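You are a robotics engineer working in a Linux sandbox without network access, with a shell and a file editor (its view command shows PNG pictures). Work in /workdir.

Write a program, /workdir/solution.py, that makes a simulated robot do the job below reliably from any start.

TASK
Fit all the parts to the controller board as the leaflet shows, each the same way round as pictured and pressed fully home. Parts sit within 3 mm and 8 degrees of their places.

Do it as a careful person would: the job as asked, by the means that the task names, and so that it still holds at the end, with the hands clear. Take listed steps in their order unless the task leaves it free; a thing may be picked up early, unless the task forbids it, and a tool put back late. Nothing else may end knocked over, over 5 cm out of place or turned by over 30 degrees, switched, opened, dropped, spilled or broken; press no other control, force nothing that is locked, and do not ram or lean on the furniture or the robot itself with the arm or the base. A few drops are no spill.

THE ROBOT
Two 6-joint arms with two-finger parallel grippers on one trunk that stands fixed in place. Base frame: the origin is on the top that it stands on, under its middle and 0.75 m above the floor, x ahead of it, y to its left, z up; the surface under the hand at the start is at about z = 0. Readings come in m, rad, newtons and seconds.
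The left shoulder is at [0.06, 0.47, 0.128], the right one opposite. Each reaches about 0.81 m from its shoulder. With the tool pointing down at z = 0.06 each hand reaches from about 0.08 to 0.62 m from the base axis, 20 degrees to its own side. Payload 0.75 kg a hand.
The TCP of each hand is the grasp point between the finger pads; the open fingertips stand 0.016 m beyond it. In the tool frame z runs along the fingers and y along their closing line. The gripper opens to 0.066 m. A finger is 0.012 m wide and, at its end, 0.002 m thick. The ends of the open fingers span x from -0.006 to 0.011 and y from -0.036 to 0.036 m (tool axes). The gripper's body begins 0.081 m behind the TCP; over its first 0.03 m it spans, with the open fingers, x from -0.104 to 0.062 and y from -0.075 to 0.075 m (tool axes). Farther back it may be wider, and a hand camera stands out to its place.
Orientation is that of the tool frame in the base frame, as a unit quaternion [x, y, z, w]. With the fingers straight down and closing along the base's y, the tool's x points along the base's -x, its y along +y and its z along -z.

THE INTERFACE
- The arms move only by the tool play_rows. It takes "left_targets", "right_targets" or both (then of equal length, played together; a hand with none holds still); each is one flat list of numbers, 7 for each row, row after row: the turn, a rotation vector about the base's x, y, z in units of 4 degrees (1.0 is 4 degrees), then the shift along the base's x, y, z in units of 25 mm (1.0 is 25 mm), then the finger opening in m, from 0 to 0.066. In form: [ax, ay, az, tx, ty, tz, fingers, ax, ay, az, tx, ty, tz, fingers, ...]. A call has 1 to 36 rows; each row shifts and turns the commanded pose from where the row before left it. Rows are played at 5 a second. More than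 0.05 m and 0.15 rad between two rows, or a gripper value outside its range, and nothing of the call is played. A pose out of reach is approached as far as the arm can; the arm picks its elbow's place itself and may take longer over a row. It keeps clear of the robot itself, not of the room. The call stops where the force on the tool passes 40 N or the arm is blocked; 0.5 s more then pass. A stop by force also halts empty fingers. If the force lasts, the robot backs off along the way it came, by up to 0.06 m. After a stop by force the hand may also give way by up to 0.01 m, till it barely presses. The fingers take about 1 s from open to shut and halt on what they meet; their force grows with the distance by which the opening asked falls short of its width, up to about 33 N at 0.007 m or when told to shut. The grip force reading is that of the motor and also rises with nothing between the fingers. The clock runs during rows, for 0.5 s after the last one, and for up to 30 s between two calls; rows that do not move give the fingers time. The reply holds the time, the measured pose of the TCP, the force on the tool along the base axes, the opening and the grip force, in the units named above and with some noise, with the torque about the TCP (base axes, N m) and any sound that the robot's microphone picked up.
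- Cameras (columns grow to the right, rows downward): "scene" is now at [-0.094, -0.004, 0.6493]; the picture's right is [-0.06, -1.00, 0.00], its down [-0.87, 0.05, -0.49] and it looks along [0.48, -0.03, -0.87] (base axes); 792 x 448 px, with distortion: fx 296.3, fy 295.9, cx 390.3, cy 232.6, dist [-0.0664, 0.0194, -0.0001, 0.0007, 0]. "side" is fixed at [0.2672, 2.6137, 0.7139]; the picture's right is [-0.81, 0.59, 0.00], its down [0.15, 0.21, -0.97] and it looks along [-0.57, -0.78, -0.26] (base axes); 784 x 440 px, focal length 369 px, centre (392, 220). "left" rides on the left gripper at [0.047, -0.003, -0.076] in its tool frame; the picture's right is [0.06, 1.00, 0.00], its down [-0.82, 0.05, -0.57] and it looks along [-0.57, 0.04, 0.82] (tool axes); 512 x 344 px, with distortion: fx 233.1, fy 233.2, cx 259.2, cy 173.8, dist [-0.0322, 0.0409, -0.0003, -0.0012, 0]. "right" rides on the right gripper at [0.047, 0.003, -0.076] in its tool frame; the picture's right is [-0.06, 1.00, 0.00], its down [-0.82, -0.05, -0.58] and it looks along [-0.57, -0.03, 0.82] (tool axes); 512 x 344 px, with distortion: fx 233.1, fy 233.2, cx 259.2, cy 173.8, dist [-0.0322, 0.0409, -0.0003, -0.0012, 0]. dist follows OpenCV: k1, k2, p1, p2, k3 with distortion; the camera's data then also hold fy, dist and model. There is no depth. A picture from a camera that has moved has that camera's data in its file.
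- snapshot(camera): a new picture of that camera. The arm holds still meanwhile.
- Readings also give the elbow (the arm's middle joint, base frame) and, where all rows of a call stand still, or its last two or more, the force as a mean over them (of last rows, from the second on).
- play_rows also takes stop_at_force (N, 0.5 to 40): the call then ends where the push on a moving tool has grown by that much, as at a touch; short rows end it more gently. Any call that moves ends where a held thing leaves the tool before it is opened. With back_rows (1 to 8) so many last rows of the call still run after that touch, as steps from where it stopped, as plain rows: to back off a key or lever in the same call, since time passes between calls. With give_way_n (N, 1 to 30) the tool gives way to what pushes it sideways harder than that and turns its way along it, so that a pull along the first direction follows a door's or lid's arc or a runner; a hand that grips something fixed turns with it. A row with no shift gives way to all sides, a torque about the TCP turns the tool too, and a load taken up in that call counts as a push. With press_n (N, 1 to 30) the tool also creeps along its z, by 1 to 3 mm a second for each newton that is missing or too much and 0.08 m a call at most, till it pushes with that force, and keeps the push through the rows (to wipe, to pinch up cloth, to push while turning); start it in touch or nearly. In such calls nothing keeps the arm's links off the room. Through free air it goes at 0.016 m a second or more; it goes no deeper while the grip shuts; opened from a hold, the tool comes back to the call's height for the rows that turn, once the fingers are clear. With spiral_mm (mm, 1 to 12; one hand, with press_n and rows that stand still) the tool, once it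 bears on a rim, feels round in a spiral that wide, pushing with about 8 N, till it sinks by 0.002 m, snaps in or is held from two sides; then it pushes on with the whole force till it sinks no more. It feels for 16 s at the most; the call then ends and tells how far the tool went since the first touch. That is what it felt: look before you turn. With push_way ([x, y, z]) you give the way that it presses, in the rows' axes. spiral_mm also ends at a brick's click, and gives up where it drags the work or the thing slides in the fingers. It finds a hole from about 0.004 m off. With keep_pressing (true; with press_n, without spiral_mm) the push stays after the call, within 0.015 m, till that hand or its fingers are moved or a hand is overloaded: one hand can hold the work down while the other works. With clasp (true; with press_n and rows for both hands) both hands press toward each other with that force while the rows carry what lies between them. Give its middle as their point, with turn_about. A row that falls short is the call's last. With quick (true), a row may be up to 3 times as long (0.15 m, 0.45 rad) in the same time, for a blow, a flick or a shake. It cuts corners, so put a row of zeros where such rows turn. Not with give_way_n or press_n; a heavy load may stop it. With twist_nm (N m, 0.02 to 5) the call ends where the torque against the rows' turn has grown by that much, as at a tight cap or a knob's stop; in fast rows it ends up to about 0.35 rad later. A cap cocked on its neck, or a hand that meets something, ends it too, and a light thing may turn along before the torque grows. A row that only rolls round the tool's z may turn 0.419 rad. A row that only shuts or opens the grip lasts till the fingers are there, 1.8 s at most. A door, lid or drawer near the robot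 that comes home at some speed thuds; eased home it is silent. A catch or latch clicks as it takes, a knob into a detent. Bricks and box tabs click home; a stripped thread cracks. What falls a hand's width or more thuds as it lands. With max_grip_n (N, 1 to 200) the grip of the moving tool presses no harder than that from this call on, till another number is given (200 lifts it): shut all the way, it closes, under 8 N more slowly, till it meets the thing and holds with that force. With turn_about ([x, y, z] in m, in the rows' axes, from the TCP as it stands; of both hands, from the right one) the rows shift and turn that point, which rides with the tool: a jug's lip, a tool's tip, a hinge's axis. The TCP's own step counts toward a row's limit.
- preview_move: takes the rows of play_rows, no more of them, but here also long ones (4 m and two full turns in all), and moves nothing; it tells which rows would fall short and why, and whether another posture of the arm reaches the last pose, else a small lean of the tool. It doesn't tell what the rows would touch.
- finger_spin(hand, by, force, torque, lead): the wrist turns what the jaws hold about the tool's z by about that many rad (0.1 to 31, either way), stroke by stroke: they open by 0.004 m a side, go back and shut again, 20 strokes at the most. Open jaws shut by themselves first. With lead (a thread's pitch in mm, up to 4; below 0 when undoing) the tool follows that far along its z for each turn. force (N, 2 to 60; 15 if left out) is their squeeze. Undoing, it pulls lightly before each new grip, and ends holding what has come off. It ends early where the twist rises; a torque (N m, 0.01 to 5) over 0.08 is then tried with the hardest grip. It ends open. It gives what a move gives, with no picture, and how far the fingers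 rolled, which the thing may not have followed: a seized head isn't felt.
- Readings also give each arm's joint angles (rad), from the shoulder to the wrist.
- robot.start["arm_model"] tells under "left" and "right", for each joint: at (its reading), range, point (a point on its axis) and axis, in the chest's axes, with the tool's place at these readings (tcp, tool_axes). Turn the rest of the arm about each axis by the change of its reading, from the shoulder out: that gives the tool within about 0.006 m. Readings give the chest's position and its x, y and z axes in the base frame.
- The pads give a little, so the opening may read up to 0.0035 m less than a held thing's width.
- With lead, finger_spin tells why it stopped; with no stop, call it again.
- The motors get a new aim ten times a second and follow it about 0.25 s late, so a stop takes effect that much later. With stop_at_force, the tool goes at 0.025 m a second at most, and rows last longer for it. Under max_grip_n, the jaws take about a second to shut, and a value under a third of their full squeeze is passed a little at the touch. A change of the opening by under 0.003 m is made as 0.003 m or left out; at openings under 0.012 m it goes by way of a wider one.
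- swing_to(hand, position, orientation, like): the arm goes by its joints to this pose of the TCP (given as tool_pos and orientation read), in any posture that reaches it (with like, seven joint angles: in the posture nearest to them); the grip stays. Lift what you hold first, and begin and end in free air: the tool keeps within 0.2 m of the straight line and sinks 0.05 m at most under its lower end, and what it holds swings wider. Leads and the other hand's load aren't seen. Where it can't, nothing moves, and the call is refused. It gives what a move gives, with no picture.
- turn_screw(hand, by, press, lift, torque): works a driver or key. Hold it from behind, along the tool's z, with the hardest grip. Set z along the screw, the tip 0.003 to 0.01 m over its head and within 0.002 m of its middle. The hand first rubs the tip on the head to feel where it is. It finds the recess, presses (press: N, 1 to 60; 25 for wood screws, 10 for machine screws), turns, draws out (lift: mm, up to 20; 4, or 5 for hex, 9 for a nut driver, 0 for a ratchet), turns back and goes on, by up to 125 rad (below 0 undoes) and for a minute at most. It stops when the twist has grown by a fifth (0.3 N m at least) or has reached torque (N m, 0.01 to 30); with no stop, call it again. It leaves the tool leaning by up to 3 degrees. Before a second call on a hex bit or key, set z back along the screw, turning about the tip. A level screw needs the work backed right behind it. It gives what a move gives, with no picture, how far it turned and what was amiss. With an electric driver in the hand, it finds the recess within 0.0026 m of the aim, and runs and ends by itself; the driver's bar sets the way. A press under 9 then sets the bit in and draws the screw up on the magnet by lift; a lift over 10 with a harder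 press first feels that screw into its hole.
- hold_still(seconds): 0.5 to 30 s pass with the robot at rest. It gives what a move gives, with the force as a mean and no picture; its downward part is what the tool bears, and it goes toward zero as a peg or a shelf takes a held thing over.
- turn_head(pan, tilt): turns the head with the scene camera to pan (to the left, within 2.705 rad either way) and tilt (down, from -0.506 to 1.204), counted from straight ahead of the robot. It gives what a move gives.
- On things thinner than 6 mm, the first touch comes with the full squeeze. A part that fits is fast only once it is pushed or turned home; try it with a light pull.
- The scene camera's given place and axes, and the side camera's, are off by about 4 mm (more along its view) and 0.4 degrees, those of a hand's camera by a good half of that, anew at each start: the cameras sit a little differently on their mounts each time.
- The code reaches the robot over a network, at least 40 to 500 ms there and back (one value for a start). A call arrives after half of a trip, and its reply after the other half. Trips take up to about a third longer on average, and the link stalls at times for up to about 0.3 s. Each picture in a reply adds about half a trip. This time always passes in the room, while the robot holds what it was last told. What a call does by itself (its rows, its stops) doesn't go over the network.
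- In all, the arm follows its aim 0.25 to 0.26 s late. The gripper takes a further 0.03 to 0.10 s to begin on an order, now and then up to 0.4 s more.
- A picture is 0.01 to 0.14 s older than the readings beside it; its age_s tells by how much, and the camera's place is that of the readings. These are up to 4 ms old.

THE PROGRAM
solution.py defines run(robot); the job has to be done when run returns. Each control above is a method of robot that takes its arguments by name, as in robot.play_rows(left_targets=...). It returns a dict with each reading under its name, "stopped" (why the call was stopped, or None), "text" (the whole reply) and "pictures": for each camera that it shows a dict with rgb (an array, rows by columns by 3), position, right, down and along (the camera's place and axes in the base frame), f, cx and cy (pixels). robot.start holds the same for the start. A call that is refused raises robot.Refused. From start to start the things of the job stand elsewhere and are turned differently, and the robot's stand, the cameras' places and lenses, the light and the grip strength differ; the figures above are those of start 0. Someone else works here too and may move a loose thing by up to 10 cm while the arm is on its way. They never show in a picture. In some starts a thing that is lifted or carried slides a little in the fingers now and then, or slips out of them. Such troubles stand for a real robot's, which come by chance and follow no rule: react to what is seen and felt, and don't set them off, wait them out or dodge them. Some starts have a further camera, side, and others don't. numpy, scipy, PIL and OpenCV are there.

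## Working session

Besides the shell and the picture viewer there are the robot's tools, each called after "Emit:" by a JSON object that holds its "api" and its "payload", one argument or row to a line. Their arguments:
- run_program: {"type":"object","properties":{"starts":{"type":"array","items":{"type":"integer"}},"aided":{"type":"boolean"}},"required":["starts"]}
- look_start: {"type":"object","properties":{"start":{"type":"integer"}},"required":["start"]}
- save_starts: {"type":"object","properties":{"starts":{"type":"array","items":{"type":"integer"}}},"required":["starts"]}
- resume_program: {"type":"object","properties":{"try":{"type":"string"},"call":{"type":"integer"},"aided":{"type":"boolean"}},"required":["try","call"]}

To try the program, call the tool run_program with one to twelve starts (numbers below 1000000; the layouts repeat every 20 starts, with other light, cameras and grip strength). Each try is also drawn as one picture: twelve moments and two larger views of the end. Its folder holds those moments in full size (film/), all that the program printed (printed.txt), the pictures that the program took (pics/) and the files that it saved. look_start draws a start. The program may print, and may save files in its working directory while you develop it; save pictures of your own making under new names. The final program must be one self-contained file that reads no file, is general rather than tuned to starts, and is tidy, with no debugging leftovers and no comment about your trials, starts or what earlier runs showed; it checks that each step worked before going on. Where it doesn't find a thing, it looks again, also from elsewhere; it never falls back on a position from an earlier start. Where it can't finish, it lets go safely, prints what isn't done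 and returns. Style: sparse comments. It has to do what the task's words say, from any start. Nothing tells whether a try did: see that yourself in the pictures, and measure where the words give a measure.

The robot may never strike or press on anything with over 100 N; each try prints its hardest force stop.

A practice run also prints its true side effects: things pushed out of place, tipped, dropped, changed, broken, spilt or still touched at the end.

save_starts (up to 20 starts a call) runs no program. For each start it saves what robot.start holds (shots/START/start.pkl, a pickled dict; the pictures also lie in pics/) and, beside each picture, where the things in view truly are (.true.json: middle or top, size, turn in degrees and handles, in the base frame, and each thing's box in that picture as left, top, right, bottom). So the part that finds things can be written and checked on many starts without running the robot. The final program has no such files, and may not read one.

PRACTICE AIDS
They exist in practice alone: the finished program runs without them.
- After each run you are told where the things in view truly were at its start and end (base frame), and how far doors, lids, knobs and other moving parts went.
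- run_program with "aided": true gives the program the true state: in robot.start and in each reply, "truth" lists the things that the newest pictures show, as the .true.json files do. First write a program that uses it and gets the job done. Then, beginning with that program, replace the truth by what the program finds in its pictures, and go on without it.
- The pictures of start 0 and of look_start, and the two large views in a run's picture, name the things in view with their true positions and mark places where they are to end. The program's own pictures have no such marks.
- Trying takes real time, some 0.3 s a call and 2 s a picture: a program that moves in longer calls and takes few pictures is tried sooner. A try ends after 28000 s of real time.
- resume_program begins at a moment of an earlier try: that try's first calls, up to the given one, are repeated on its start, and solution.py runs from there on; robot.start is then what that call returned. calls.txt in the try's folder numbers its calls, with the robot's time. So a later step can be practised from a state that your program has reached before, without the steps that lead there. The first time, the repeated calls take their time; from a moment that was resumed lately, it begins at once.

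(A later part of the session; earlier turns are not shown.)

```bash
cd /workdir && ls && wc -l src/*.py dev/*.py && cat dev/mk.sh
```

```text
__pycache__
dev
pics
runs
shots
solution.py
src
start0
v
    72 src/a_geom.py
    73 src/b_shape.py
    91 src/c_model.py
   196 src/d_view.py
    94 src/e_fit.py
   320 src/f_arm.py
   195 src/g_room.py
    33 src/h_find.py
   144 src/j_job.py
    34 dev/base0.py
     4 dev/dbg.py
    83 dev/devhead.py
    25 dev/exp_a.py
    23 dev/exp_b.py
    37 dev/exp_c.py
    56 dev/exp_d.py
     8 dev/exp_g.py
    16 dev/exp_ident.py
    21 dev/exp_m.py
    22 dev/exp_n.py
    46 dev/exp_p.py
    20 dev/exp_q.py
    19 dev/exp_r.py
    30 dev/exp_s.py
    14 dev/exp_survey.py
    23 dev/faces.py
    66 dev/fitboard.py
    45 dev/fitfinger.py
    77 dev/fitparts.py
    29 dev/kin0.py
    12 dev/layouts.py
    53 dev/lib.py
    16 dev/mont.py
    14 dev/others.py
    11 dev/pk.py
    20 dev/sfm.py
    26 dev/t1.py
    24 dev/t10.py
    13 dev/t11.py
     6 dev/t12.py
    15 dev/t13.py
    12 dev/t14.py
     9 dev/t15.py
     8 dev/t16.py
    12 dev/t17.py
    12 dev/t18.py
    34 dev/t19.py
    42 dev/t2.py
    11 dev/t20.py
     8 dev/t21.py
    36 dev/t3.py
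    25 dev/t4.py
    24 dev/t5.py
    16 dev/t6.py
    43 dev/t7.py
     8 dev/t8.py
    27 dev/t9.py
  2453 total
#!/bin/sh
cd /workdir; cat src/*.py dev/devhead.py "$@" > solution.py; python3 -m py_compile solution.py
```

```bash
cd /workdir && cat src/a_geom.py src/b_shape.py src/c_model.py
```

```text
import cv2
import numpy as np
from scipy.spatial.transform import Rotation

DEG = np.pi / 180
EX, EY, EZ = np.eye(3)


# ---------------------------------------------------------------- poses (4 x 4, millimetres)

def pose(R=None, t=None):
    T = np.eye(4)
    if R is not None:
        T[:3, :3] = R
    if t is not None:
        T[:3, 3] = t
    return T


def turn(w):
    return cv2.Rodrigues(np.asarray(w, float))[0]


def rot(axis, degrees):
    return pose(turn(axis * degrees * DEG))


def shift(x=0.0, y=0.0, z=0.0):
    return pose(t=(x, y, z))


def inv(T):
    return pose(T[:3, :3].T, -T[:3, :3].T @ T[:3, 3])


def apply(T, P):
    return np.asarray(P, float) @ T[:3, :3].T + T[:3, 3]


def rotvec(R):
    return Rotation.from_matrix(R[:3, :3]).as_rotvec()


def gap(A, B):
    """Turn (fixed axes) and shift that lead from pose B to pose A."""
    return np.r_[rotvec(A[:3, :3] @ B[:3, :3].T), A[:3, 3] - B[:3, 3]]


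def nudge(T, d):
    return pose(turn(d[:3]) @ T[:3, :3], T[:3, 3] + d[3:])


def lifted(T, dz):
    return shift(z=dz) @ T


def unit(v):
    return v / (np.linalg.norm(v, axis=-1, keepdims=True) + 1e-12)


def norm(v):
    return float(np.linalg.norm(v))


def wrap(degrees):
    return (degrees + 180) % 360 - 180


def heading(v):
    return np.arctan2(v[1], v[0]) / DEG


# ---------------------------------------------------------------- shapes

COLOURS = dict(
    table=(200, 188, 168), mat=(70, 122, 168), pcb=(45, 125, 62), black=(54, 52, 52),
    hole=(14, 14, 14), silk=(225, 228, 220), metal=(185, 182, 182), gold=(165, 135, 80),
    red=(200, 45, 45), orange=(225, 135, 45), green=(70, 165, 80), pit=(20, 60, 28),
    grey=(150, 150, 152), shadow=(55, 55, 55), navy=(42, 72, 150), blue=(45, 115, 205),
    finger=(28, 28, 26))
MATERIAL = {name: i for i, name in enumerate(COLOURS)}
PALETTE = np.array(list(COLOURS.values()), np.float32)
FACES = np.array([EX, -EX, EY, -EY, EZ, -EZ])
CORNERS = np.array([(x, y, z) for x in (-1, 1) for y in (-1, 1) for z in (-1, 1)], float)


def box(colour, x, y, sx, sy, z0, z1, is_round=False):
    return (x, y, (z0 + z1) / 2, sx / 2, sy / 2, (z1 - z0) / 2, MATERIAL[colour], is_round)


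def rod(colour, x, y, diameter, z0, z1):
    return box(colour, x, y, diameter, diameter, z0, z1, True)


def mark(colour, x, y, sx, sy, z):
    return box(colour, x, y, sx, sy, z, z + 0.04)


class Shape:
    """Upright boxes and rods, with points along their edges."""

    def __init__(self, solids, spacing, like=None):
        s = np.array(solids, float)
        self.mid, self.half = s[:, :3], s[:, 3:6]
        self.material, self.round = s[:, 6].astype(int), s[:, 7] > 0
        self.corners = self.mid[:, None] + self.half[:, None] * CORNERS
        self.low, self.high = self.corners.min((0, 1)), self.corners.max((0, 1))
        self.centre, self.size = (self.low + self.high) / 2, self.high - self.low
        self.spots = like.spots if like else self.edge_spots(spacing)
        self.owner = self.spots[:, 0].astype(int)
        self.points = self.mid[self.owner] + self.half[self.owner] * self.spots[:, 1:4]
        self.tangents = self.spots[:, 4:]

    def edge_spots(self, spacing):
        spots = []
        for i, half in enumerate(self.half):
            if self.round[i]:
                for a in np.linspace(0, 2 * np.pi, max(6, int(6.3 * half[0] / spacing)), False):
                    spots += [(i, np.cos(a), np.sin(a), z, -np.sin(a), np.cos(a), 0) for z in (-1, 1)]
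                continue
            for k in np.flatnonzero(half > 0.9):
                a, b = (k + 1) % 3, (k + 2) % 3
                n = max(1, round(2 * half[k] / (spacing * max(1, half[k] / 25) ** 0.4)))
                for u in (-1, 1)[int(half[a] < 0.5):]:
                    for v in (-1, 1)[int(half[b] < 0.5):]:
                        for t in (np.arange(n) + 0.5) / n * 2 - 1:
                            p = np.zeros(3)
                            p[[k, a, b]] = t, u * (half[a] >= 0.5), v * (half[b] >= 0.5)
                            spots.append((i, *p, *np.eye(3)[k]))
        return np.array(spots)

    def edges(self, eye):
        """Edge points, their directions and their solids, as seen from a point."""
        P, T, owner = [self.points], [self.tangents], [self.owner]
        for i in np.flatnonzero(self.round & (self.half[:, 2] > 2)):
            d, r = eye[:2] - self.mid[i, :2], self.half[i, 0]
            if norm(d) > 1.1 * r:
                for a in np.arctan2(d[1], d[0]) + np.arccos(r / norm(d)) * np.array([-1, 1]):
                    z = np.linspace(-0.8, 0.8, 6)[:, None] * self.half[i, 2] * EZ
                    P.append(self.mid[i] + r * np.array([np.cos(a), np.sin(a), 0]) + z)
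                    T.append(np.tile(EZ, (6, 1)))
                    owner.append(np.full(6, i))
        return np.vstack(P), np.vstack(T), np.concatenate(owner)


# ---------------------------------------------------------------- the kit
# Everything is reckoned in the board's frame: x to the right, y away from the robot, z up
# from the table. A part's own frame has its origin where it meets the top of its socket.

MAT, PCB = 6.0, 22.4
SOCKETS = dict(  # colour, length, width, height, openings (y, length, width)
    processor=("black", 44.0, 20.6, 8.4, [(-7.62, 38.0, 1.2), (7.62, 38.0, 1.2)]),
    driver=("black", 23.0, 18.0, 8.4, [(-6.35, 19.0, 1.2), (6.35, 19.0, 1.2)]),
    relay=("black", 21.6, 18.0, 10.0, [(-4, 12.6, 1.3), (4, 12.6, 1.3)]),
    fuse=("black", 22.0, 7.5, 9.0, [(0, 15.0, 1.3)]),
    terminal=("green", 23.6, 10.0, 10.0, [(0, 20.0, 6.3)]),
    power=("grey", 13.6, 10.0, 10.0, [(0, 9.9, 6.3)]))
PLACES = [  # in the leaflet's order
    ("processor", -55, 0), ("driver", -62, 43.1), ("driver", -20, 43.1), ("driver", 22, 43.1),
    ("relay", 66, 43.1), ("relay", 66, 0), ("red fuse", -5, 0), ("blue fuse", 30, 0),
    ("terminal", -66, -42.1), ("terminal", -28, -42.1), ("terminal", 10, -42.1),
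    ("power", 42, -42.1), ("knob", 72.1, -42.1)]
HOLDERS = [
    ("processor", -171, 63.5), ("driver", -171, 9.2), ("driver", -171, -45.1),
    ("fuse", -233.4, 63.5), ("fuse", -233.4, 9.2), ("driver", -233.4, -45.1),
    ("relay", 171, 63.5), ("terminal", 171, 9.2), ("terminal", 171, -45.1),
    ("relay", 233.4, 63.5), ("terminal", 233.4, 9.2), ("power", 233.4, -45.1)]


def kit_solids():
    solids = [box("table", 0, 0, 3000, 3000, -9, 0), box("mat", 0, 0.9, 580, 210, 0, MAT)]
    for name, x, y in HOLDERS:
        _, sx, sy, _, openings = SOCKETS[name]
        solids.append(box("black", x, y, sx + 4, sy + 4, MAT, MAT + 9.8))
        solids += [mark("hole", x, y + dy, a + 0.5, b + 0.5, MAT + 9.8) for dy, a, b in openings]
    return solids + [rod("metal", 275 * a, 0.9 + 90 * b, 9, MAT, MAT + 0.5) for a in (-1, 1) for b in (-1, 1)]


def board_solids():
    solids = [box("metal", 0, 0.9, 199, 139, MAT, 13.3), box("pcb", 0, 0.9, 180.2, 122.1, PCB - 1.6, PCB),
              box("metal", 72.1, -42.1, 12, 12, PCB, PCB + 6), rod("metal", 72.1, -42.1, 5.7, PCB + 6, 38.8)]
    for name, x, y in PLACES[:-1]:
        colour, sx, sy, height, openings = SOCKETS[name.split()[-1]]
        inside = dict(black="hole", green="pit", grey="shadow")[colour]
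        solids.append(box(colour, x, y, sx, sy, PCB, PCB + height))
        if name not in ("processor", "driver"):
            solids += [mark(inside, x, y + dy, a, b, PCB + height) for dy, a, b in openings]
        for s in (-1, 1):
            solids += [mark("silk", x + s * (sx / 2 + 1), y, 0.6, sy + 2, PCB),
                       mark("silk", x, y + s * (sy / 2 + 1), sx + 2, 0.6, PCB)]
    for x in (-41, 1, 44):
        solids += [rod("black", x, 20.1, 6.3, PCB, PCB + 7), rod("metal", x, 20.1, 5.3, PCB + 7, PCB + 7.1)]
    return solids + [rod("metal", 85.2 * a, 0.9 + 56.1 * b, 5, PCB, PCB + 1.9) for a in (-1, 1) for b in (-1, 1)]


KIT, BOARD = Shape(kit_solids(), 4), Shape(board_solids(), 4)


# ---------------------------------------------------------------- the parts

def headers(count, y):
    pins = (np.arange(count) - (count - 1) / 2) * 2.54
    return ([box("black", 0, s * y, count * 2.54 - 0.2, 2.4, 0, 2.4) for s in (-1, 1)]
            + [box("gold", x, s * y, 0.7, 0.7, -6, 0) for s in (-1, 1) for x in pins])


def fuse(colour):
    return ([box(colour, 0, 0, 18.6, 3.9, 0, 10.5), box(colour, 0, 0, 19, 4.75, 10.5, 12.4)]
            + [box("metal", x, 0, 5.2, 0.7, -6.5, 0) for x in (-4.6, 4.6)])


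def plug(colour, poles):
    xs = (np.arange(poles) - (poles - 1) / 2) * 5.08
    return ([box(colour, 0, 0, poles * 5.08 + 0.8, 13.5, 0, 13.95), box(colour, 0, 0, poles * 5.08 - 1.2, 5.2, -7.45, 0)]
            + [mark("hole", x, 0, 3, 4.6, 13.95) for x in xs]
            + [box("metal", x, -6.85, 2.8, 0.2, 8.2, 11) for x in xs])


SOLIDS = {
    "processor": [box("navy", 0, 0, 44, 18.4, 2.4, 4), box("metal", 5.6, 0, 19.9, 15.8, 4, 9.35),
                  box("metal", -18, 0, 6.3, 8, 4, 7.4), box("silk", -9.5, 0, 4, 5.9, 4, 6.3)] + headers(15, 7.62),
    "driver": [box("red", 0, 0, 20.2, 15, 2.4, 4), box("red", 2.4, 0, 14, 12.8, 4, 17.05),
               box("metal", -7.45, 0, 4.5, 8.8, 4, 8.35)] + headers(8, 6.35),
    "relay": [box("orange", 0, 0, 19.9, 15.45, 0, 23.9)]
    + [box("metal", x, y, 4.85, 0.8, -8.1, 0) for x in (-3.62, 3.62) for y in (-4, 4)],
    "red fuse": fuse("red"), "blue fuse": fuse("blue"), "terminal": plug("green", 4), "power": plug("grey", 2),
    "knob": [rod("black", 0, 0, 17, 0, 15.5), rod("metal", 0, 0, 12, 15.5, 16)]}
SHAPES = {name: Shape(solids, 1.5) for name, solids in SOLIDS.items()}
DEPTH = {name: 9.8 if name == "knob" else -shape.low[2] for name, shape in SHAPES.items()}


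def seat(place):
    name, x, y = place
    return shift(x, y, 29.0 if name == "knob" else PCB + SOCKETS[name.split()[-1]][3])
```

```bash
cd /workdir && cat src/d_view.py src/e_fit.py
```

```text
# ---------------------------------------------------------------- seeing

class View:
    """An undistorted picture and the pose T of the camera that took it."""
    maps = {}

    def __init__(self, picture):
        rgb = np.ascontiguousarray(picture["rgb"], np.float32)
        self.h, self.w = rgb.shape[:2]
        self.f = np.array([picture["f"], picture.get("fy", picture["f"])], float)
        self.c = np.array([picture["cx"], picture["cy"]], float)
        dist = np.array(picture.get("dist", np.zeros(5)), float)
        key = (*self.f, *self.c, *dist)
        if key not in self.maps:
            K = np.array([[self.f[0], 0, self.c[0]], [0, self.f[1], self.c[1]], [0, 0, 1]])
            u, v = cv2.initUndistortRectifyMap(K, dist, None, K, (self.w, self.h), cv2.CV_32FC1)
            inside = (u > 1) & (v > 1) & (u < self.w - 2) & (v < self.h - 2)
            inside[[0, -1]] = inside[:, [0, -1]] = False
            self.maps[key] = u, v, inside
        u, v, inside = self.maps[key]
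        self.rgb = cv2.remap(rgb, u, v, cv2.INTER_CUBIC, borderMode=cv2.BORDER_REPLICATE).clip(0, 255)
        self.clear = inside.astype(np.uint8)
        U, _, V = np.linalg.svd(np.array([picture[k] for k in ("right", "down", "along")], float).T)
        self.T = pose(U @ V, 1000 * np.array(picture["position"], float))

    def pixel(self, local):
        return local[..., :2] / np.maximum(local[..., 2:], 1.0) * self.f + self.c

    def project(self, P):
        return self.pixel(apply(inv(self.T), P))

    def rays(self, uv):
        return np.concatenate([(uv - self.c) / self.f, np.ones(uv.shape[:-1] + (1,))], -1)

    def ground(self, uv, z):
        d = self.rays(np.asarray(uv, float)) @ self.T[:3, :3].T
        return self.T[:3, 3] + d * ((z - self.T[2, 3]) / np.minimum(d[..., 2:], -1e-3))

    def sample(self, uv, image=None, mode=cv2.INTER_LINEAR):
        uv = np.ascontiguousarray(uv, np.float32)
        out = cv2.remap(self.rgb if image is None else image, uv[None] if uv.ndim == 2 else uv, None, mode)
        return out[0] if uv.ndim == 2 else out

    def shows(self, uv):
        return self.sample(uv, self.clear, cv2.INTER_NEAREST) > 0


class Hits:
    """What the rays through pixels uv meet first among bodies, a list of (shape, pose)."""

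    def __init__(self, view, bodies, uv):
        size = uv.shape[:-1]
        uv = uv.reshape(-1, 2)
        n = len(uv)
        rays = view.rays(uv).T.astype(np.float32)
        depth = np.full(n, np.inf, np.float32)
        body, solid, face = np.full(n, -1), np.full(n, -1), np.full(n, 4)
        material, up = np.zeros(n, int), np.ones(n, np.float32)
        order = np.argsort(uv[:, 0], kind="stable")
        us, vs = uv[order].T
        for b, (shape, T) in enumerate(bodies):
            M = inv(T) @ view.T
            corners = apply(inv(M), shape.corners)
            px = view.pixel(corners)
            low, high = px.min(1), px.max(1)
            cut = corners[..., 2].min(1) < 1
            low[cut], high[cut] = -1e9, 1e9
            first, last = np.searchsorted(us, low[:, 0]), np.searchsorted(us, high[:, 0])
            todo = np.flatnonzero((last > first) & (corners[..., 2].max(1) > 1))
            if not len(todo):
                continue
            D = M[:3, :3].astype(np.float32) @ rays + np.float32(1e-9)
            ups = FACES @ T[2, :3]
            for i in todo:
                v = vs[first[i]:last[i]]
                k = order[first[i]:last[i]][(v >= low[i, 1]) & (v <= high[i, 1])]
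                if not len(k):
                    continue
                d = D[:, k]
                o = (M[:3, 3] - shape.mid[i]).astype(np.float32)[:, None]
                middle, reach = -o / d, shape.half[i].astype(np.float32)[:, None] / np.abs(d)
                if shape.round[i]:
                    a = d[0] ** 2 + d[1] ** 2
                    middle[:2] = -(o[0] * d[0] + o[1] * d[1]) / a
                    root = middle[0] ** 2 - (o[0] ** 2 + o[1] ** 2 - shape.half[i, 0] ** 2) / a
                    reach[:2] = np.sign(root) * np.sqrt(np.abs(root))
                enter = middle - reach
                near = enter.max(0)
                hit = (near < (middle + reach).min(0)) & (near > 0) & (near < depth[k])
                k, axis = k[hit], enter[:, hit].argmax(0)
                side = 2 * axis + (D[axis, k] > 0)
                if shape.round[i]:
                    side[axis < 2] = 0
                depth[k], body[k], solid[k], face[k] = near[hit], b, i, side
                material[k], up[k] = shape.material[i], ups[side]
        self.depth, self.body, self.solid, self.face, self.material, self.up = (
            a.reshape(size) for a in (depth, body, solid, face, material, up))

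    def colours(self):
        return PALETTE[self.material] * (0.58 + 0.3 * self.up + 0.12 * self.up ** 2)[..., None]


ACROSS = np.arange(-4.25, 4.3, 0.5)
TAPS = np.arange(-3, 3.1, 1.0)
TAPER = np.exp(-0.5 * (TAPS / 2.2) ** 2)


class Edges:
    """The visible edges of some of the bodies, each with the colours expected across it."""

    def __init__(self, view, bodies, chosen, learn=False, most=900):
        self.view = view
        parts = []
        for b in chosen:
            shape, T = bodies[b]
            P, tangent, owner = shape.edges(apply(inv(T), view.T[:3, 3]))
            parts.append((apply(T, P), tangent @ T[:3, :3].T, np.full(len(P), b), owner, np.arange(len(P))))
        P, tangent, body, owner, index = map(np.concatenate, zip(*parts))
        uv, depth = view.project(P), apply(inv(view.T), P)[:, 2]
        along = (view.project(P + 0.1 * tangent) - uv) * depth[:, None] / (0.1 * view.f[0])
        normal = unit(along) @ [[0, 1], [-1, 0]]
        k = np.flatnonzero((depth > 20) & (np.linalg.norm(along, axis=1) > 0.3)
                           & view.shows(uv + 4 * normal) & view.shows(uv - 4 * normal))
        if len(k):
            h = Hits(view, bodies, uv[k, None] + normal[k, None] * np.array([[-0.25], [0.25]]))
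            own = (h.body == body[k, None]) & (h.solid == owner[k, None])
            own &= np.abs(h.depth - depth[k, None]) < 0.9 + 0.006 * depth[k, None]
            k = k[own.any(1)]
        if len(k) > most:
            k = k[np.linspace(0, len(k) - 1, most).astype(int)]
        self.count = len(k)
        self.P, self.normal, self.body, self.index = P[k], normal[k], body[k], index[k]
        self.tangent, self.owner = tangent[k], owner[k]
        if not self.count:
            return
        across = uv[k, None] + normal[k, None] * ACROSS[:, None]
        h = Hits(view, bodies, across)
        colours = h.colours()
        if learn:
            colours = self.learn(h, colours, view.sample(across), view.shows(across))
        x = (TAPS[:, None] - (ACROSS[1:] + ACROSS[:-1]) / 2) / 0.95
        self.pattern = np.einsum("tk,nkc->ntc", np.exp(-0.5 * x * x) * 0.42, np.diff(colours, axis=1))
        self.pattern *= TAPER[:, None]
        self.contrast = np.linalg.norm(self.pattern, axis=(1, 2))
        self.pattern /= self.contrast[:, None, None] + 1e-6

    @staticmethod
    def learn(hits, colours, seen, shown):
        """Replace nominal colours by those that the picture has inside each kind of face."""
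        kind = ((hits.body + 1) * len(PALETTE) + hits.material) * 6 + hits.face
        inner = shown.copy()
        for s in (1, 2, 3):
            inner[:, s:] &= kind[:, s:] == kind[:, :-s]
            inner[:, :-s] &= kind[:, s:] == kind[:, :-s]
        if not inner.any():
            return colours
        colours = colours * np.median((seen[inner] + 8) / (colours[inner] + 8), axis=0)
        for k in np.unique(kind[inner]):
            found = seen[inner & (kind == k)]
            trust = len(found) / (len(found) + 4)
            colours[kind == k] += trust * (np.median(found, axis=0) - colours[kind == k])
        return colours

    def responses(self, P, reach):
        """How well the picture fits each pattern at whole-pixel offsets along the normal."""
        uv = self.view.project(P)
        steps = np.arange(-reach - 3.5, reach + 3.6)
        line = uv[:, None] + self.normal[:, None] * steps[:, None]
        side = (self.normal @ [[0, 1], [-1, 0]])[:, None]
        seen = sum(self.view.sample(line + s * side) for s in (-1, 0, 1)) / 3
        shown = self.view.shows(line)
        slope = np.diff(seen, axis=1) * (shown[:, 1:] & shown[:, :-1])[..., None]
        window = np.lib.stride_tricks.sliding_window_view(slope, len(TAPS), axis=1) * TAPER
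        dot = np.einsum("nsct,ntc->ns", window, self.pattern)
        power = np.einsum("nsct,nsct->ns", window, window)
        return uv, dot / np.sqrt(power + 25), np.sqrt(power)

    def match(self, P, reach):
        """For each edge point: where along its normal the picture has it, and how surely."""
        uv, fit, strength = self.responses(P, reach + 1)
        offset = np.arange(-reach, reach + 1)
        mid, before, after = fit[:, 1:-1], fit[:, :-2], fit[:, 2:]
        sure = (mid.clip(0.45) - 0.45) / 0.55 * strength[:, 1:-1] / (strength[:, 1:-1] + 10)
        sure *= (mid >= before) & (mid > after) & (self.contrast > 4)[:, None]
        n, k = np.arange(len(P)), (sure * np.exp(-(offset / (reach + 0.5)) ** 2)).argmax(1)
        fine = 0.5 * (before - after)[n, k] / np.minimum((before + after - 2 * mid)[n, k], -1e-4)
        return np.sum(uv * self.normal, 1) + offset[k] + fine.clip(-0.5, 0.5), sure[n, k]

    def slopes(self, P):
        """Pixels along each normal for a millimetre of motion of its point."""
        view = self.view
        c = apply(inv(view.T), P)
        n = self.normal * view.f / c[:, 2:]
        return np.c_[n, -np.sum(n * c[:, :2], 1) / c[:, 2]] @ view.T[:3, :3].T


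# ---------------------------------------------------------------- fitting poses to pictures

def stiffness(degrees, millimetres, axes=np.eye(3)):
    """How firmly a pose is believed, given its spread about and along some axes."""
    A = np.kron(np.eye(2), axes)
    return A @ np.diag(np.r_[np.ones(3) * degrees * DEG, np.ones(3) * millimetres] ** -2.0) @ A.T


class Fit:
    """Moves the frame T, and some bodies with it, till their edges lie on those in the views."""

    def __init__(self, views, bodies, chosen, T, prior, reaches, belief=None, most=700):
        belief = T if belief is None else belief
        rides = {b: inv(T) @ bodies[b][1] for b in chosen}
        moved = np.inf
        for step, reach in enumerate(reaches):
            if moved > 1.5:
                now = [(shape, T @ rides[b] if b in rides else P) for b, (shape, P) in enumerate(bodies)]
                edges = [Edges(v, now, chosen, learn=step > 0, most=most) for v in views]
                edges = [(E, apply(inv(T), E.P)) for E in edges if E.count > 3]
                moved = np.inf if step == 0 else 0
            rows = [(np.zeros((0, 6)), np.zeros(0), np.zeros(0), np.zeros(0))]
            for E, local in edges:
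                P = apply(T, local)
                found, sure = E.match(P, reach)
                s = E.slopes(P)
                rows.append((np.c_[np.cross(P - T[:3, 3], s), s], found - np.sum(E.view.project(P) * E.normal, 1),
                             sure, np.minimum(E.contrast / 20, 1)))
            J, miss, sure, plain = map(np.concatenate, zip(*rows))
            d, off = np.zeros(6), gap(belief, T)
            for width in (0.8 * reach, 0.5 * reach, 0.3 * reach):
                w = sure / (1 + ((miss - J @ d) / width) ** 2) ** 2
                self.information = J.T @ (J * w[:, None]) / (0.25 * reach) ** 2
                d = np.linalg.solve(self.information + prior, J.T @ (w * miss) / (0.25 * reach) ** 2 + prior @ off)
            T = nudge(T, d)
            moved += np.abs(J @ d).max(initial=0)
        self.T, self.count = T, len(miss)
        self.support = float(np.sum(sure * np.exp(-(miss - J @ d) ** 2)))
        self.quality = self.support / (plain.sum() + 3)


def best_shift(edges, reach):
    """The shift in pixels that lays most edges on the picture's."""
    _, fit, strength = edges.responses(edges.P, 2 * reach)
    good = ((fit.clip(0.45) - 0.45) * strength / (strength + 10)).astype(np.float32)
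    good = cv2.GaussianBlur(good, (9, 1), 0.7 + reach / 15)
    shifts = np.mgrid[-reach:reach + 1, -reach:reach + 1].reshape(2, -1)
    k = np.rint(edges.normal @ shifts).astype(int) + 2 * reach
    votes = np.take_along_axis(good, k, 1).sum(0) * (1 - 0.1 * np.sum(shifts ** 2, 0) / reach ** 2)
    return shifts[:, votes.argmax()]


def locate(view, bodies, chosen, tool, prior, search=0):
    """Correct the camera's pose by bodies of known place; the fit's pose is that of the tool."""
    mount, belief = inv(tool) @ view.T, tool
    if search:
        edges = Edges(view, bodies, chosen, most=400)
        if edges.count > 20:
            du, dv = best_shift(edges, search) / view.f
            view.T = view.T @ pose(turn([dv, -du, 0]))
            tool = view.T @ inv(mount)
    reaches = (8, 6, 4, 3, 2, 2) if search > 8 else (4, 3, 2, 2)
    fit = Fit([view], bodies, chosen, tool, prior, reaches, tool @ inv(belief) @ tool)
    fit.T = tool @ inv(fit.T) @ tool
    view.T = fit.T @ mount
    return fit


def find_kit(view):
    """The flat motion that brings the kit, as this view has it, to the origin."""
    cell = 5.0
    X, Y = np.meshgrid(np.arange(-600, 600, cell), np.arange(-600, 600, cell))
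    local = apply(inv(view.T), np.stack([X, Y, np.full_like(X, 16)], -1))
    uv = view.pixel(local)
    shown = view.shows(uv) & (local[..., 2] > 20)
    r, g, b = np.log(view.sample(uv) + 10).transpose(2, 0, 1)
    blue = shown & (b - r > 0.3) & (b > g)
    green = shown & (g - r > 0.25) & (g - b > 0.15)
    plain = shown & ~blue & ~green
    best = (-np.inf, None)
    u, v = np.meshgrid(np.arange(-70, 71) * cell, np.arange(-70, 71) * cell)
    for yaw in range(-30, 31, 3):
        x, y = np.abs(apply(rot(EZ, -yaw), np.stack([u, v, u], -1))[..., :2]).transpose(2, 0, 1)
        board, plate = (x < 90) & (y < 61), (x < 100) & (y < 70)
        mat, rim = (x < 290) & (y < 105), (x < 320) & (y < 135)
        mat, rim = 1.0 * (mat & ~plate), 1.0 * (rim & ~mat)
        score = sum(cv2.filter2D(found.astype(np.float32), -1, weights.astype(np.float32), borderType=0)
                    for found, weights in ((blue, mat - rim - board), (green, 3 * board - 2 * mat), (plain, -mat)))
        k = score.argmax()
        if score.flat[k] > best[0]:
            best = score.flat[k], rot(EZ, -yaw) @ shift(-X.flat[k], -Y.flat[k])
    return best[1]
```

```bash
cd /workdir && cat src/f_arm.py
```

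```text
# ---------------------------------------------------------------- the arms

class Trouble(Exception):
    """A step didn't work out."""


SHOULDER = dict(left=np.array([60, 470, 128.0]), right=np.array([60, -470, 128.0]))
AXES = np.array([EZ, EY, EY, EZ, EY, EZ])
LINKS = np.array([(0, 0, 0), (59.5, 0, 300), (0, 0, 300), (0, 0, 0), (0, 0, 0), (0, 0, 199.7)])
LOWEST = np.array([-3.05, -1.815, 0.035, -3.05, -1.83, -3.05])
HIGHEST = np.array([3.05, 1.22, 3.107, 3.05, 2.2, 3.05])


def forward(side, q):
    """The tool's pose in the base frame, and its turn and shift for a turn of each joint."""
    R, p, axes, points = np.eye(3), SHOULDER[side], [], []
    for axis, angle, link in zip(AXES, q, LINKS):
        axes.append(R @ axis)
        points.append(p)
        R = R @ turn(axis * angle)
        p = p + R @ link
    return pose(R, p), np.c_[axes, np.cross(axes, p - np.array(points))].T


def inverse(side, T):
    """Joint angles for a pose in the base frame, with the elbow up and the wrist bent down."""
    w = T[:3, 3] - LINKS[5, 2] * T[:3, 2] - SHOULDER[side]
    upper, fore, kink = norm(LINKS[1]), LINKS[2, 2], np.arctan2(LINKS[1, 0], LINKS[1, 2])
    c = (w @ w - upper ** 2 - fore ** 2) / (2 * upper * fore)
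    if abs(c) > 1:
        return None
    bend, waist = np.arccos(c), np.arctan2(w[1], w[0])
    lean = np.arctan2(norm(w[:2]), w[2]) - np.arctan2(fore * np.sin(bend), upper + fore * np.cos(bend)) - kink
    M = (turn(EZ * waist) @ turn(EY * (lean + bend + kink))).T @ T[:3, :3]
    return np.array([waist, lean, bend + kink, np.arctan2(M[1, 2], M[0, 2]),
                     np.arccos(M[2, 2].clip(-1, 1)), np.arctan2(M[2, 1], -M[2, 0])])


# The finger on the tool's +y side, with y counted from half the opening.
TIP = np.array([3.3, 0, 15.8])
WEDGE = np.array([(-1.55, 0.1, 15.8), (8.2, 0.1, 15.8), (8.2, 1.9, 15.8), (-23.6, 6.15, -45), (15.35, 17.7, -20),
                  (-29.5, 7.8, -62), (22, 32, -52), (-25, 36, -62), (26, 5, -45)])
KNUCKLE = np.array([(x, y, z) for y in (7, 32) for x, z in ((28, -50), (32, -54), (33.5, -59), (33, -70), (-27, -70))])
OUTLINE = [(3, 0, np.linspace(0, 0.95, 16)), (0, 1, np.linspace(0.25, 0.75, 4)), (2, 4, np.linspace(0.06, 1, 10))]


def both_fingers(points, opening):
    return [(points + EY * opening / 2) * (1, s, 1) for s in (-1, 1)]


def hide_fingers(view, mount, opening):
    covered = np.zeros_like(view.clear)
    for points in both_fingers(WEDGE, opening) + both_fingers(KNUCKLE, opening):
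        hull = cv2.convexHull(np.rint(view.pixel(apply(inv(mount), points))).astype(np.int32))
        cv2.fillConvexPoly(covered, hull, 1)
    view.clear = view.clear & (1 - cv2.dilate(covered, np.ones((3, 3), np.uint8)))


def measure_mount(shots, nominal):
    """Where the camera sits on the gripper, from the fingers' outline in (view, opening) pairs."""
    P = np.vstack([WEDGE[a] + t[:, None] * (WEDGE[b] - WEDGE[a]) for a, b, t in OUTLINE])
    Q = np.vstack([WEDGE[a] + (t[:, None] - 0.001) * (WEDGE[b] - WEDGE[a]) for a, b, t in OUTLINE])
    mount, prior = nominal, stiffness(0.2, 2.0)
    for reach in (18, 12, 7, 4, 3, 3):
        H, g = prior.copy(), prior @ gap(nominal, mount)
        steps = np.arange(-reach - 2, reach + 2.1, 0.5)
        for view, opening in shots:
            for s, p, q in zip((-1, 1), both_fingers(P, opening), both_fingers(Q, opening)):
                c = apply(inv(mount), p)
                uv = view.pixel(c)
                outward = s * unit(view.pixel(apply(inv(mount), q)) - uv) @ [[0, 1], [-1, 0]]
                grey = view.sample(uv[:, None] + outward[:, None] * steps[:, None]).mean(2)
                dark = np.minimum.accumulate(grey[:, ::-1], axis=1)[:, ::-1] ** 0.5
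                rise = (dark[:, 4:] - dark[:, :-4]) * (grey[:, :-4] < np.median(grey[:, 0]) + 40)
                n, k = np.arange(len(p)), rise[:, 2:-2].argmax(1) + 2
                peak = np.stack([(grey[n, k + j + 4] - grey[n, k + j]).clip(1e-3) for j in range(-2, 3)], 1)
                miss = steps[k + 2] + peak @ np.arange(-1, 1.1, 0.5) / peak.sum(1)
                w = (rise[n, k] > 0.8) * view.shows(uv) / (1 + (miss / (0.4 * reach)) ** 2) / (0.2 * reach) ** 2
                m = outward * view.f / c[:, 2:]
                slope = np.c_[m, -np.sum(m * c[:, :2], 1) / c[:, 2]] @ mount[:3, :3].T
                J = np.c_[np.cross(slope, p - mount[:3, 3]), -slope]
                H += J.T @ (J * w[:, None])
                g += J.T @ (w * miss)
        mount = nudge(mount, np.linalg.solve(H, g))
    return mount


class Rig:
    """Where the robot stands and how its joints misread, learned from located pictures."""
    SPREAD = np.r_[[2.5 * DEG] * 6, [0.25 * DEG] * 3, [0.7] * 3, [0.7] * 3, [0.3 * DEG] * 2]

    def __init__(self):
        self.first = rot(EZ, 90) @ shift(-330)
        self.spread = np.r_[0.1 * DEG, 0.1 * DEG, 20 * DEG, 150, 150, 1.0, self.SPREAD, self.SPREAD]
        self.x = np.zeros(len(self.spread))
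        self.covariance = np.diag(self.spread ** 2)
        self.sightings = []

    @staticmethod
    def slots(side):
        return 6 + len(Rig.SPREAD) * (side == "right") + np.arange(len(Rig.SPREAD))

    @property
    def stand(self):
        """The base frame as seen from the board."""
        return nudge(self.first, self.x[:6])

    def model(self, side, q):
        """The tool's true pose for joint readings q, and how it depends on the unknowns."""
        slots, stand = self.slots(side), self.stand
        x = self.x[slots]
        load = forward(side, q)[1][5, 1:3] / 200 + (2.2, 1.0)
        T, J = forward(side, q + x[:6] + np.r_[0, x[15:] * load, 0, 0, 0])
        T = stand @ shift(*x[12:15]) @ T @ pose(turn(x[6:9]), x[9:12])
        A, B = np.kron(np.eye(2), stand[:3, :3]), np.kron(np.eye(2), T[:3, :3])
        D = np.zeros((6, len(self.x)))
        D[:, :6] = np.eye(6)
        D[3:, :3] = np.cross(np.eye(3), T[:3, 3] - stand[:3, 3]).T
        D[:, slots] = np.c_[A @ J, B, A[:, 3:], A @ J[:, 1:3] * load]
        return T, D

    def learn(self, side, q, T, information):
        noise = np.linalg.inv(information + stiffness(20, 200)) + np.linalg.inv(stiffness(0.15, 0.6))
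        self.sightings.append([side, q, T, np.linalg.inv(noise)])
        self.sightings = self.sightings[:20] + self.sightings[20:][-60:]
        for _ in range(3 if len(self.sightings) < 12 else 1):
            H, g = np.diag(self.spread ** -2.0), -self.x / self.spread ** 2
            for s, angles, seen, W in self.sightings:
                at, D = self.model(s, angles)
                miss = gap(seen, at)
                w = 1 if len(self.sightings) < 12 else 1 / (1 + miss @ W @ miss / 30)
                H += w * D.T @ W @ D
                g += w * D.T @ W @ miss
            self.covariance = np.linalg.inv(H)
            self.x += self.covariance @ g

    def doubt(self, side, q):
        D = self.model(side, q)[1]
        return D @ self.covariance @ D.T + np.linalg.inv(stiffness(0.2, 0.9))


def hand_pose(point, yaw, lean):
    """The tool with its fingertips' middle at a point.

    At yaw 0 the camera is on the robot's side; a positive lean tips the hand toward the camera.
    """
    return shift(*point) @ rot(EZ, 90 + yaw) @ rot(EY, 180 - lean) @ shift(*-TIP)


def band(side, q):
    """How far each joint's aim has to lead it before it slides."""
    reach = abs(forward(side, q)[1][5, 1]) / 500
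    return np.array([1.5 + reach, 1.0 + 13 * reach ** 2, 5, 3.0, 3.2, 2.3]) / 1000


def between(side, a, b, ease=False):
    """Joint angles from a to b, near enough to each other for a row each."""
    J = np.stack([forward(side, a + t * (b - a))[1] @ (b - a) for t in (0, 0.25, 0.5, 0.75, 1)])
    angle, length = np.linalg.norm(J[:, :3], axis=1).max(), np.linalg.norm(J[:, 3:], axis=1).max()
    n = int(max(angle / 0.115, length / 33)) + 1
    ts = list(np.arange(1, n) / n)
    if ease:
        ts += [1 - left / length for left in (17, 9, 4.5, 2, 0.7) if left < 0.7 * length / n]
    return [a + t * (b - a) for t in ts + [1]]


class Hand:
    """One arm with its gripper and camera."""
    SAG = np.array([0, 0.9, 0.9, 0, 0, 0])
    SPRING = np.array([43, 265, 227, 10.4, 37, 10.4]) * 1000

    def __init__(self, robot, rig, side):
        self.robot, self.rig, self.side = robot, rig, side
        self.opening, self.heard, self.stopped = 66.0, "", None
        self.lag, self.drift, self.seen_at = np.zeros((3, 6))
        self.note(robot.start)
        view = View(robot.start["pictures"][side])
        self.mount = measure_mount([(view, self.width)], inv(forward(side, self.q)[0]) @ view.T)

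    def note(self, reply):
        side = self.side
        a, s = reply[side + "_joint angles"], 1 if side == "right" else -1
        q = np.array([s * a[0], a[1], a[3], s * a[4], a[5], s * a[6]])
        read = pose(Rotation.from_quat(reply[side + "_orientation"]).as_matrix(),
                    1000 * np.array(reply[side + "_tool_pos"]))
        T, J = forward(side, q)
        A = J.T * np.array([1000, 1000, 1000, 10, 10, 10]) ** 2
        self.q = q + np.linalg.solve(A @ J + np.eye(6) * 1600 ** 2, A @ gap(read, T))
        self.width, self.squeeze = 1000 * reply[side + "_opening"], reply[side + "_grasp_force"]
        self.force = self.rig.stand[:3, :3] @ reply[side + "_force"]

    def pose_at(self, q):
        near = np.exp(-np.sum((q - self.seen_at) ** 2) / 0.5 ** 2)
        return nudge(self.rig.model(self.side, q)[0], near * self.drift)

    @property
    def tool(self):
        return self.pose_at(self.q)

    def rough_angles(self, T):
        q = inverse(self.side, inv(self.rig.stand) @ T)
        return None if q is None else q - self.rig.x[self.rig.slots(self.side)[:6]]

    def angles(self, T):
        """The joint readings at which the tool truly has the pose T, or None."""
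        q = self.rough_angles(T)
        for _ in range(3):
            if q is not None:
                q = inverse(self.side, forward(self.side, q)[0] @ inv(self.pose_at(q)) @ T)
        return q

    def slopes(self, point):
        """Turn and shift of a point that rides with the tool, for a turn of each joint."""
        J = np.kron(np.eye(2), self.rig.stand[:3, :3]) @ forward(self.side, self.q)[1]
        J[3:] += np.cross(J[:3].T, point - self.tool[:3, 3]).T
        return J

    def play(self, aims, opening=None, **options):
        """Lead the arm's aim through joint angles, one to a row."""
        side = self.side
        self.opening = self.opening if opening is None else opening
        sag = self.SAG * band(side, self.q)
        poses = [forward(side, q - sag)[0] for q in [self.q + self.lag] + list(aims)]
        rows = [np.r_[gap(B, A) / np.repeat([4 * DEG, 25], 3), self.opening / 1000] for A, B in zip(poses, poses[1:])]
        for first in range(0, len(rows), 36):
            reply = self.robot.play_rows(**{side + "_targets": np.ravel(rows[first:first + 36]).tolist()}, **options)
            self.heard += "".join(line for line in reply["text"].splitlines() if line.startswith("heard"))
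            self.stopped = reply["stopped"]
            if self.stopped:
                break
        self.note(reply)

    def go(self, *goals, ease=True, opening=None, touching=False, **options):
        """Move through joint angles, with each joint's aim ahead of it by its friction."""
        start, q, lag, aims, travel = self.q, self.q, self.lag, [], np.zeros(6)
        for goal in goals:
            width = band(self.side, goal)
            ahead = np.where(np.abs(goal - q) > 0.0005 + 0.2 * width, np.sign(goal - q) * width, lag.clip(-width, width))
            leg = between(self.side, q, goal, ease and goal is goals[-1])
            aims += [(q + leg[0] + lag + ahead) / 2] * bool(np.abs(ahead - lag).max() > 0.004) + [a + ahead for a in leg]
            travel += np.abs(goal - q)
            q, lag = goal, ahead
        self.play(aims + aims[-1:], opening, **options)
        moved, stuck = self.q - start, (aims[-1] - self.q).clip(-width, width)
        self.lag = np.where(travel > 0.025, lag, np.where(np.abs(moved) > 0.002, np.sign(moved) * width, stuck))
        if touching:
            self.lag = aims[-1] - self.q
        if self.stopped:
            self.lag = np.zeros(6)

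    def near(self, T):
        """Joint angles for a pose close by. The shoulder's friction is large, so it isn't reversed for little."""
        q = self.angles(T)
        if q is None:
            raise Trouble("out of reach")
        d = q - self.q
        if d[1] * self.lag[1] <= 0 and abs(d[1]) < 0.009:
            J = self.slopes(apply(self.tool, TIP)) / np.array([0.6 * DEG] * 3 + [0.3, 0.3, 1.2])[:, None]
            free = [0, 2, 3, 4, 5]
            d[free], d[1] = d[free] + np.linalg.lstsq(J[:, free], J[:, 1] * d[1], rcond=None)[0], 0
        return self.q + d

    def miss(self, T):
        return gap(self.tool @ shift(*TIP), T @ shift(*TIP))

    def reach(self, T, flat=1.0, height=2.0, degrees=1.0, tries=3):
        """Bring the fingertips to a pose close by, within some millimetres sideways and in height."""
        for _ in range(tries):
            self.go(self.near(T))
            miss = self.miss(T)
            log('      reach', miss * S6)  # dev
            if self.stopped or (norm(miss[3:5]) < flat and abs(miss[5]) < height and norm(miss[:3]) < degrees * DEG):
                break

    def grip(self, opening):
        self.play([self.q + self.lag], opening)

    def lean_on(self, point, force):
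        """Aim beyond what the tool touches, by as much as the joints yield to a downward force there."""
        start, goal = self.q + self.lag, self.q - force * self.slopes(point)[5] / self.SPRING
        goal[1] += band(self.side, self.q)[1] * (force > 0)
        self.play([start + t * (goal - start) for t in (0.4, 0.75, 1, 1)])
        self.lag = np.zeros(6) if self.stopped else goal - self.q

    def peck(self, q, beyond):
        """Rise a little, set all joints but the shoulder to q, and let the shoulder alone come down.

        The other joints come from the same side each time and then stick, so a miss repeats itself.
        """
        width, way = band(self.side, q), np.array([1, 0, 1, 1, -1, 1])
        down = -1 / forward(self.side, q)[1][5, 1]
        back, ahead, rest = q - way * (1.6 * width + 0.002), q + way * width, q + (0, 0, width[2], 0, 0, 0)
        top = min(q[1] - 8 * down, self.q[1] - 3 * down)
        steps = [(self.q, self.q[1] - width[1]), (self.q, top - width[1]), (back, top - width[1]), (back, top - width[1]),
                 ((q + ahead) / 2, top), (ahead, top), (ahead, top), (rest, top + width[1])]
        steps += [(rest, q[1] + width[1] + down * d) for d in (-4, -1, beyond / 3, 0.7 * beyond, beyond, beyond) if d <= beyond]
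        aims = [np.r_[others[0], shoulder, others[2:]] for others, shoulder in steps]
        self.play(aims)
        self.lag = np.zeros(6) if self.stopped else aims[-1] - self.q

    def look(self, bodies, fixed):
        """Take a picture and place its camera by the things of known place in it."""
        view = View(self.robot.snapshot(camera=self.side)["pictures"][self.side])
        hide_fingers(view, self.mount, self.width)
        T, doubt = self.rig.model(self.side, self.q)[0], self.rig.doubt(self.side, self.q)
        spread = np.sqrt(np.diag(doubt))
        pixels = 300 * (norm(spread[:3]) + norm(spread[3:]) / 150)
        view.T = T @ self.mount
        if norm(spread[3:]) > 60:
            T = find_kit(view) @ T
            view.T, doubt = T @ self.mount, np.linalg.inv(stiffness(4, 25))
        fit = locate(view, bodies, fixed, T, np.linalg.inv(doubt), int(min(pixels, 25)))
        view.located = fit.quality > 0.35 and fit.support > 25
        if view.located:
            self.rig.learn(self.side, self.q, fit.T, fit.information)
            self.seen_at, self.drift = self.q, gap(fit.T, self.rig.model(self.side, self.q)[0])
        view.T, view.fit = self.tool @ self.mount, fit
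        return view
```

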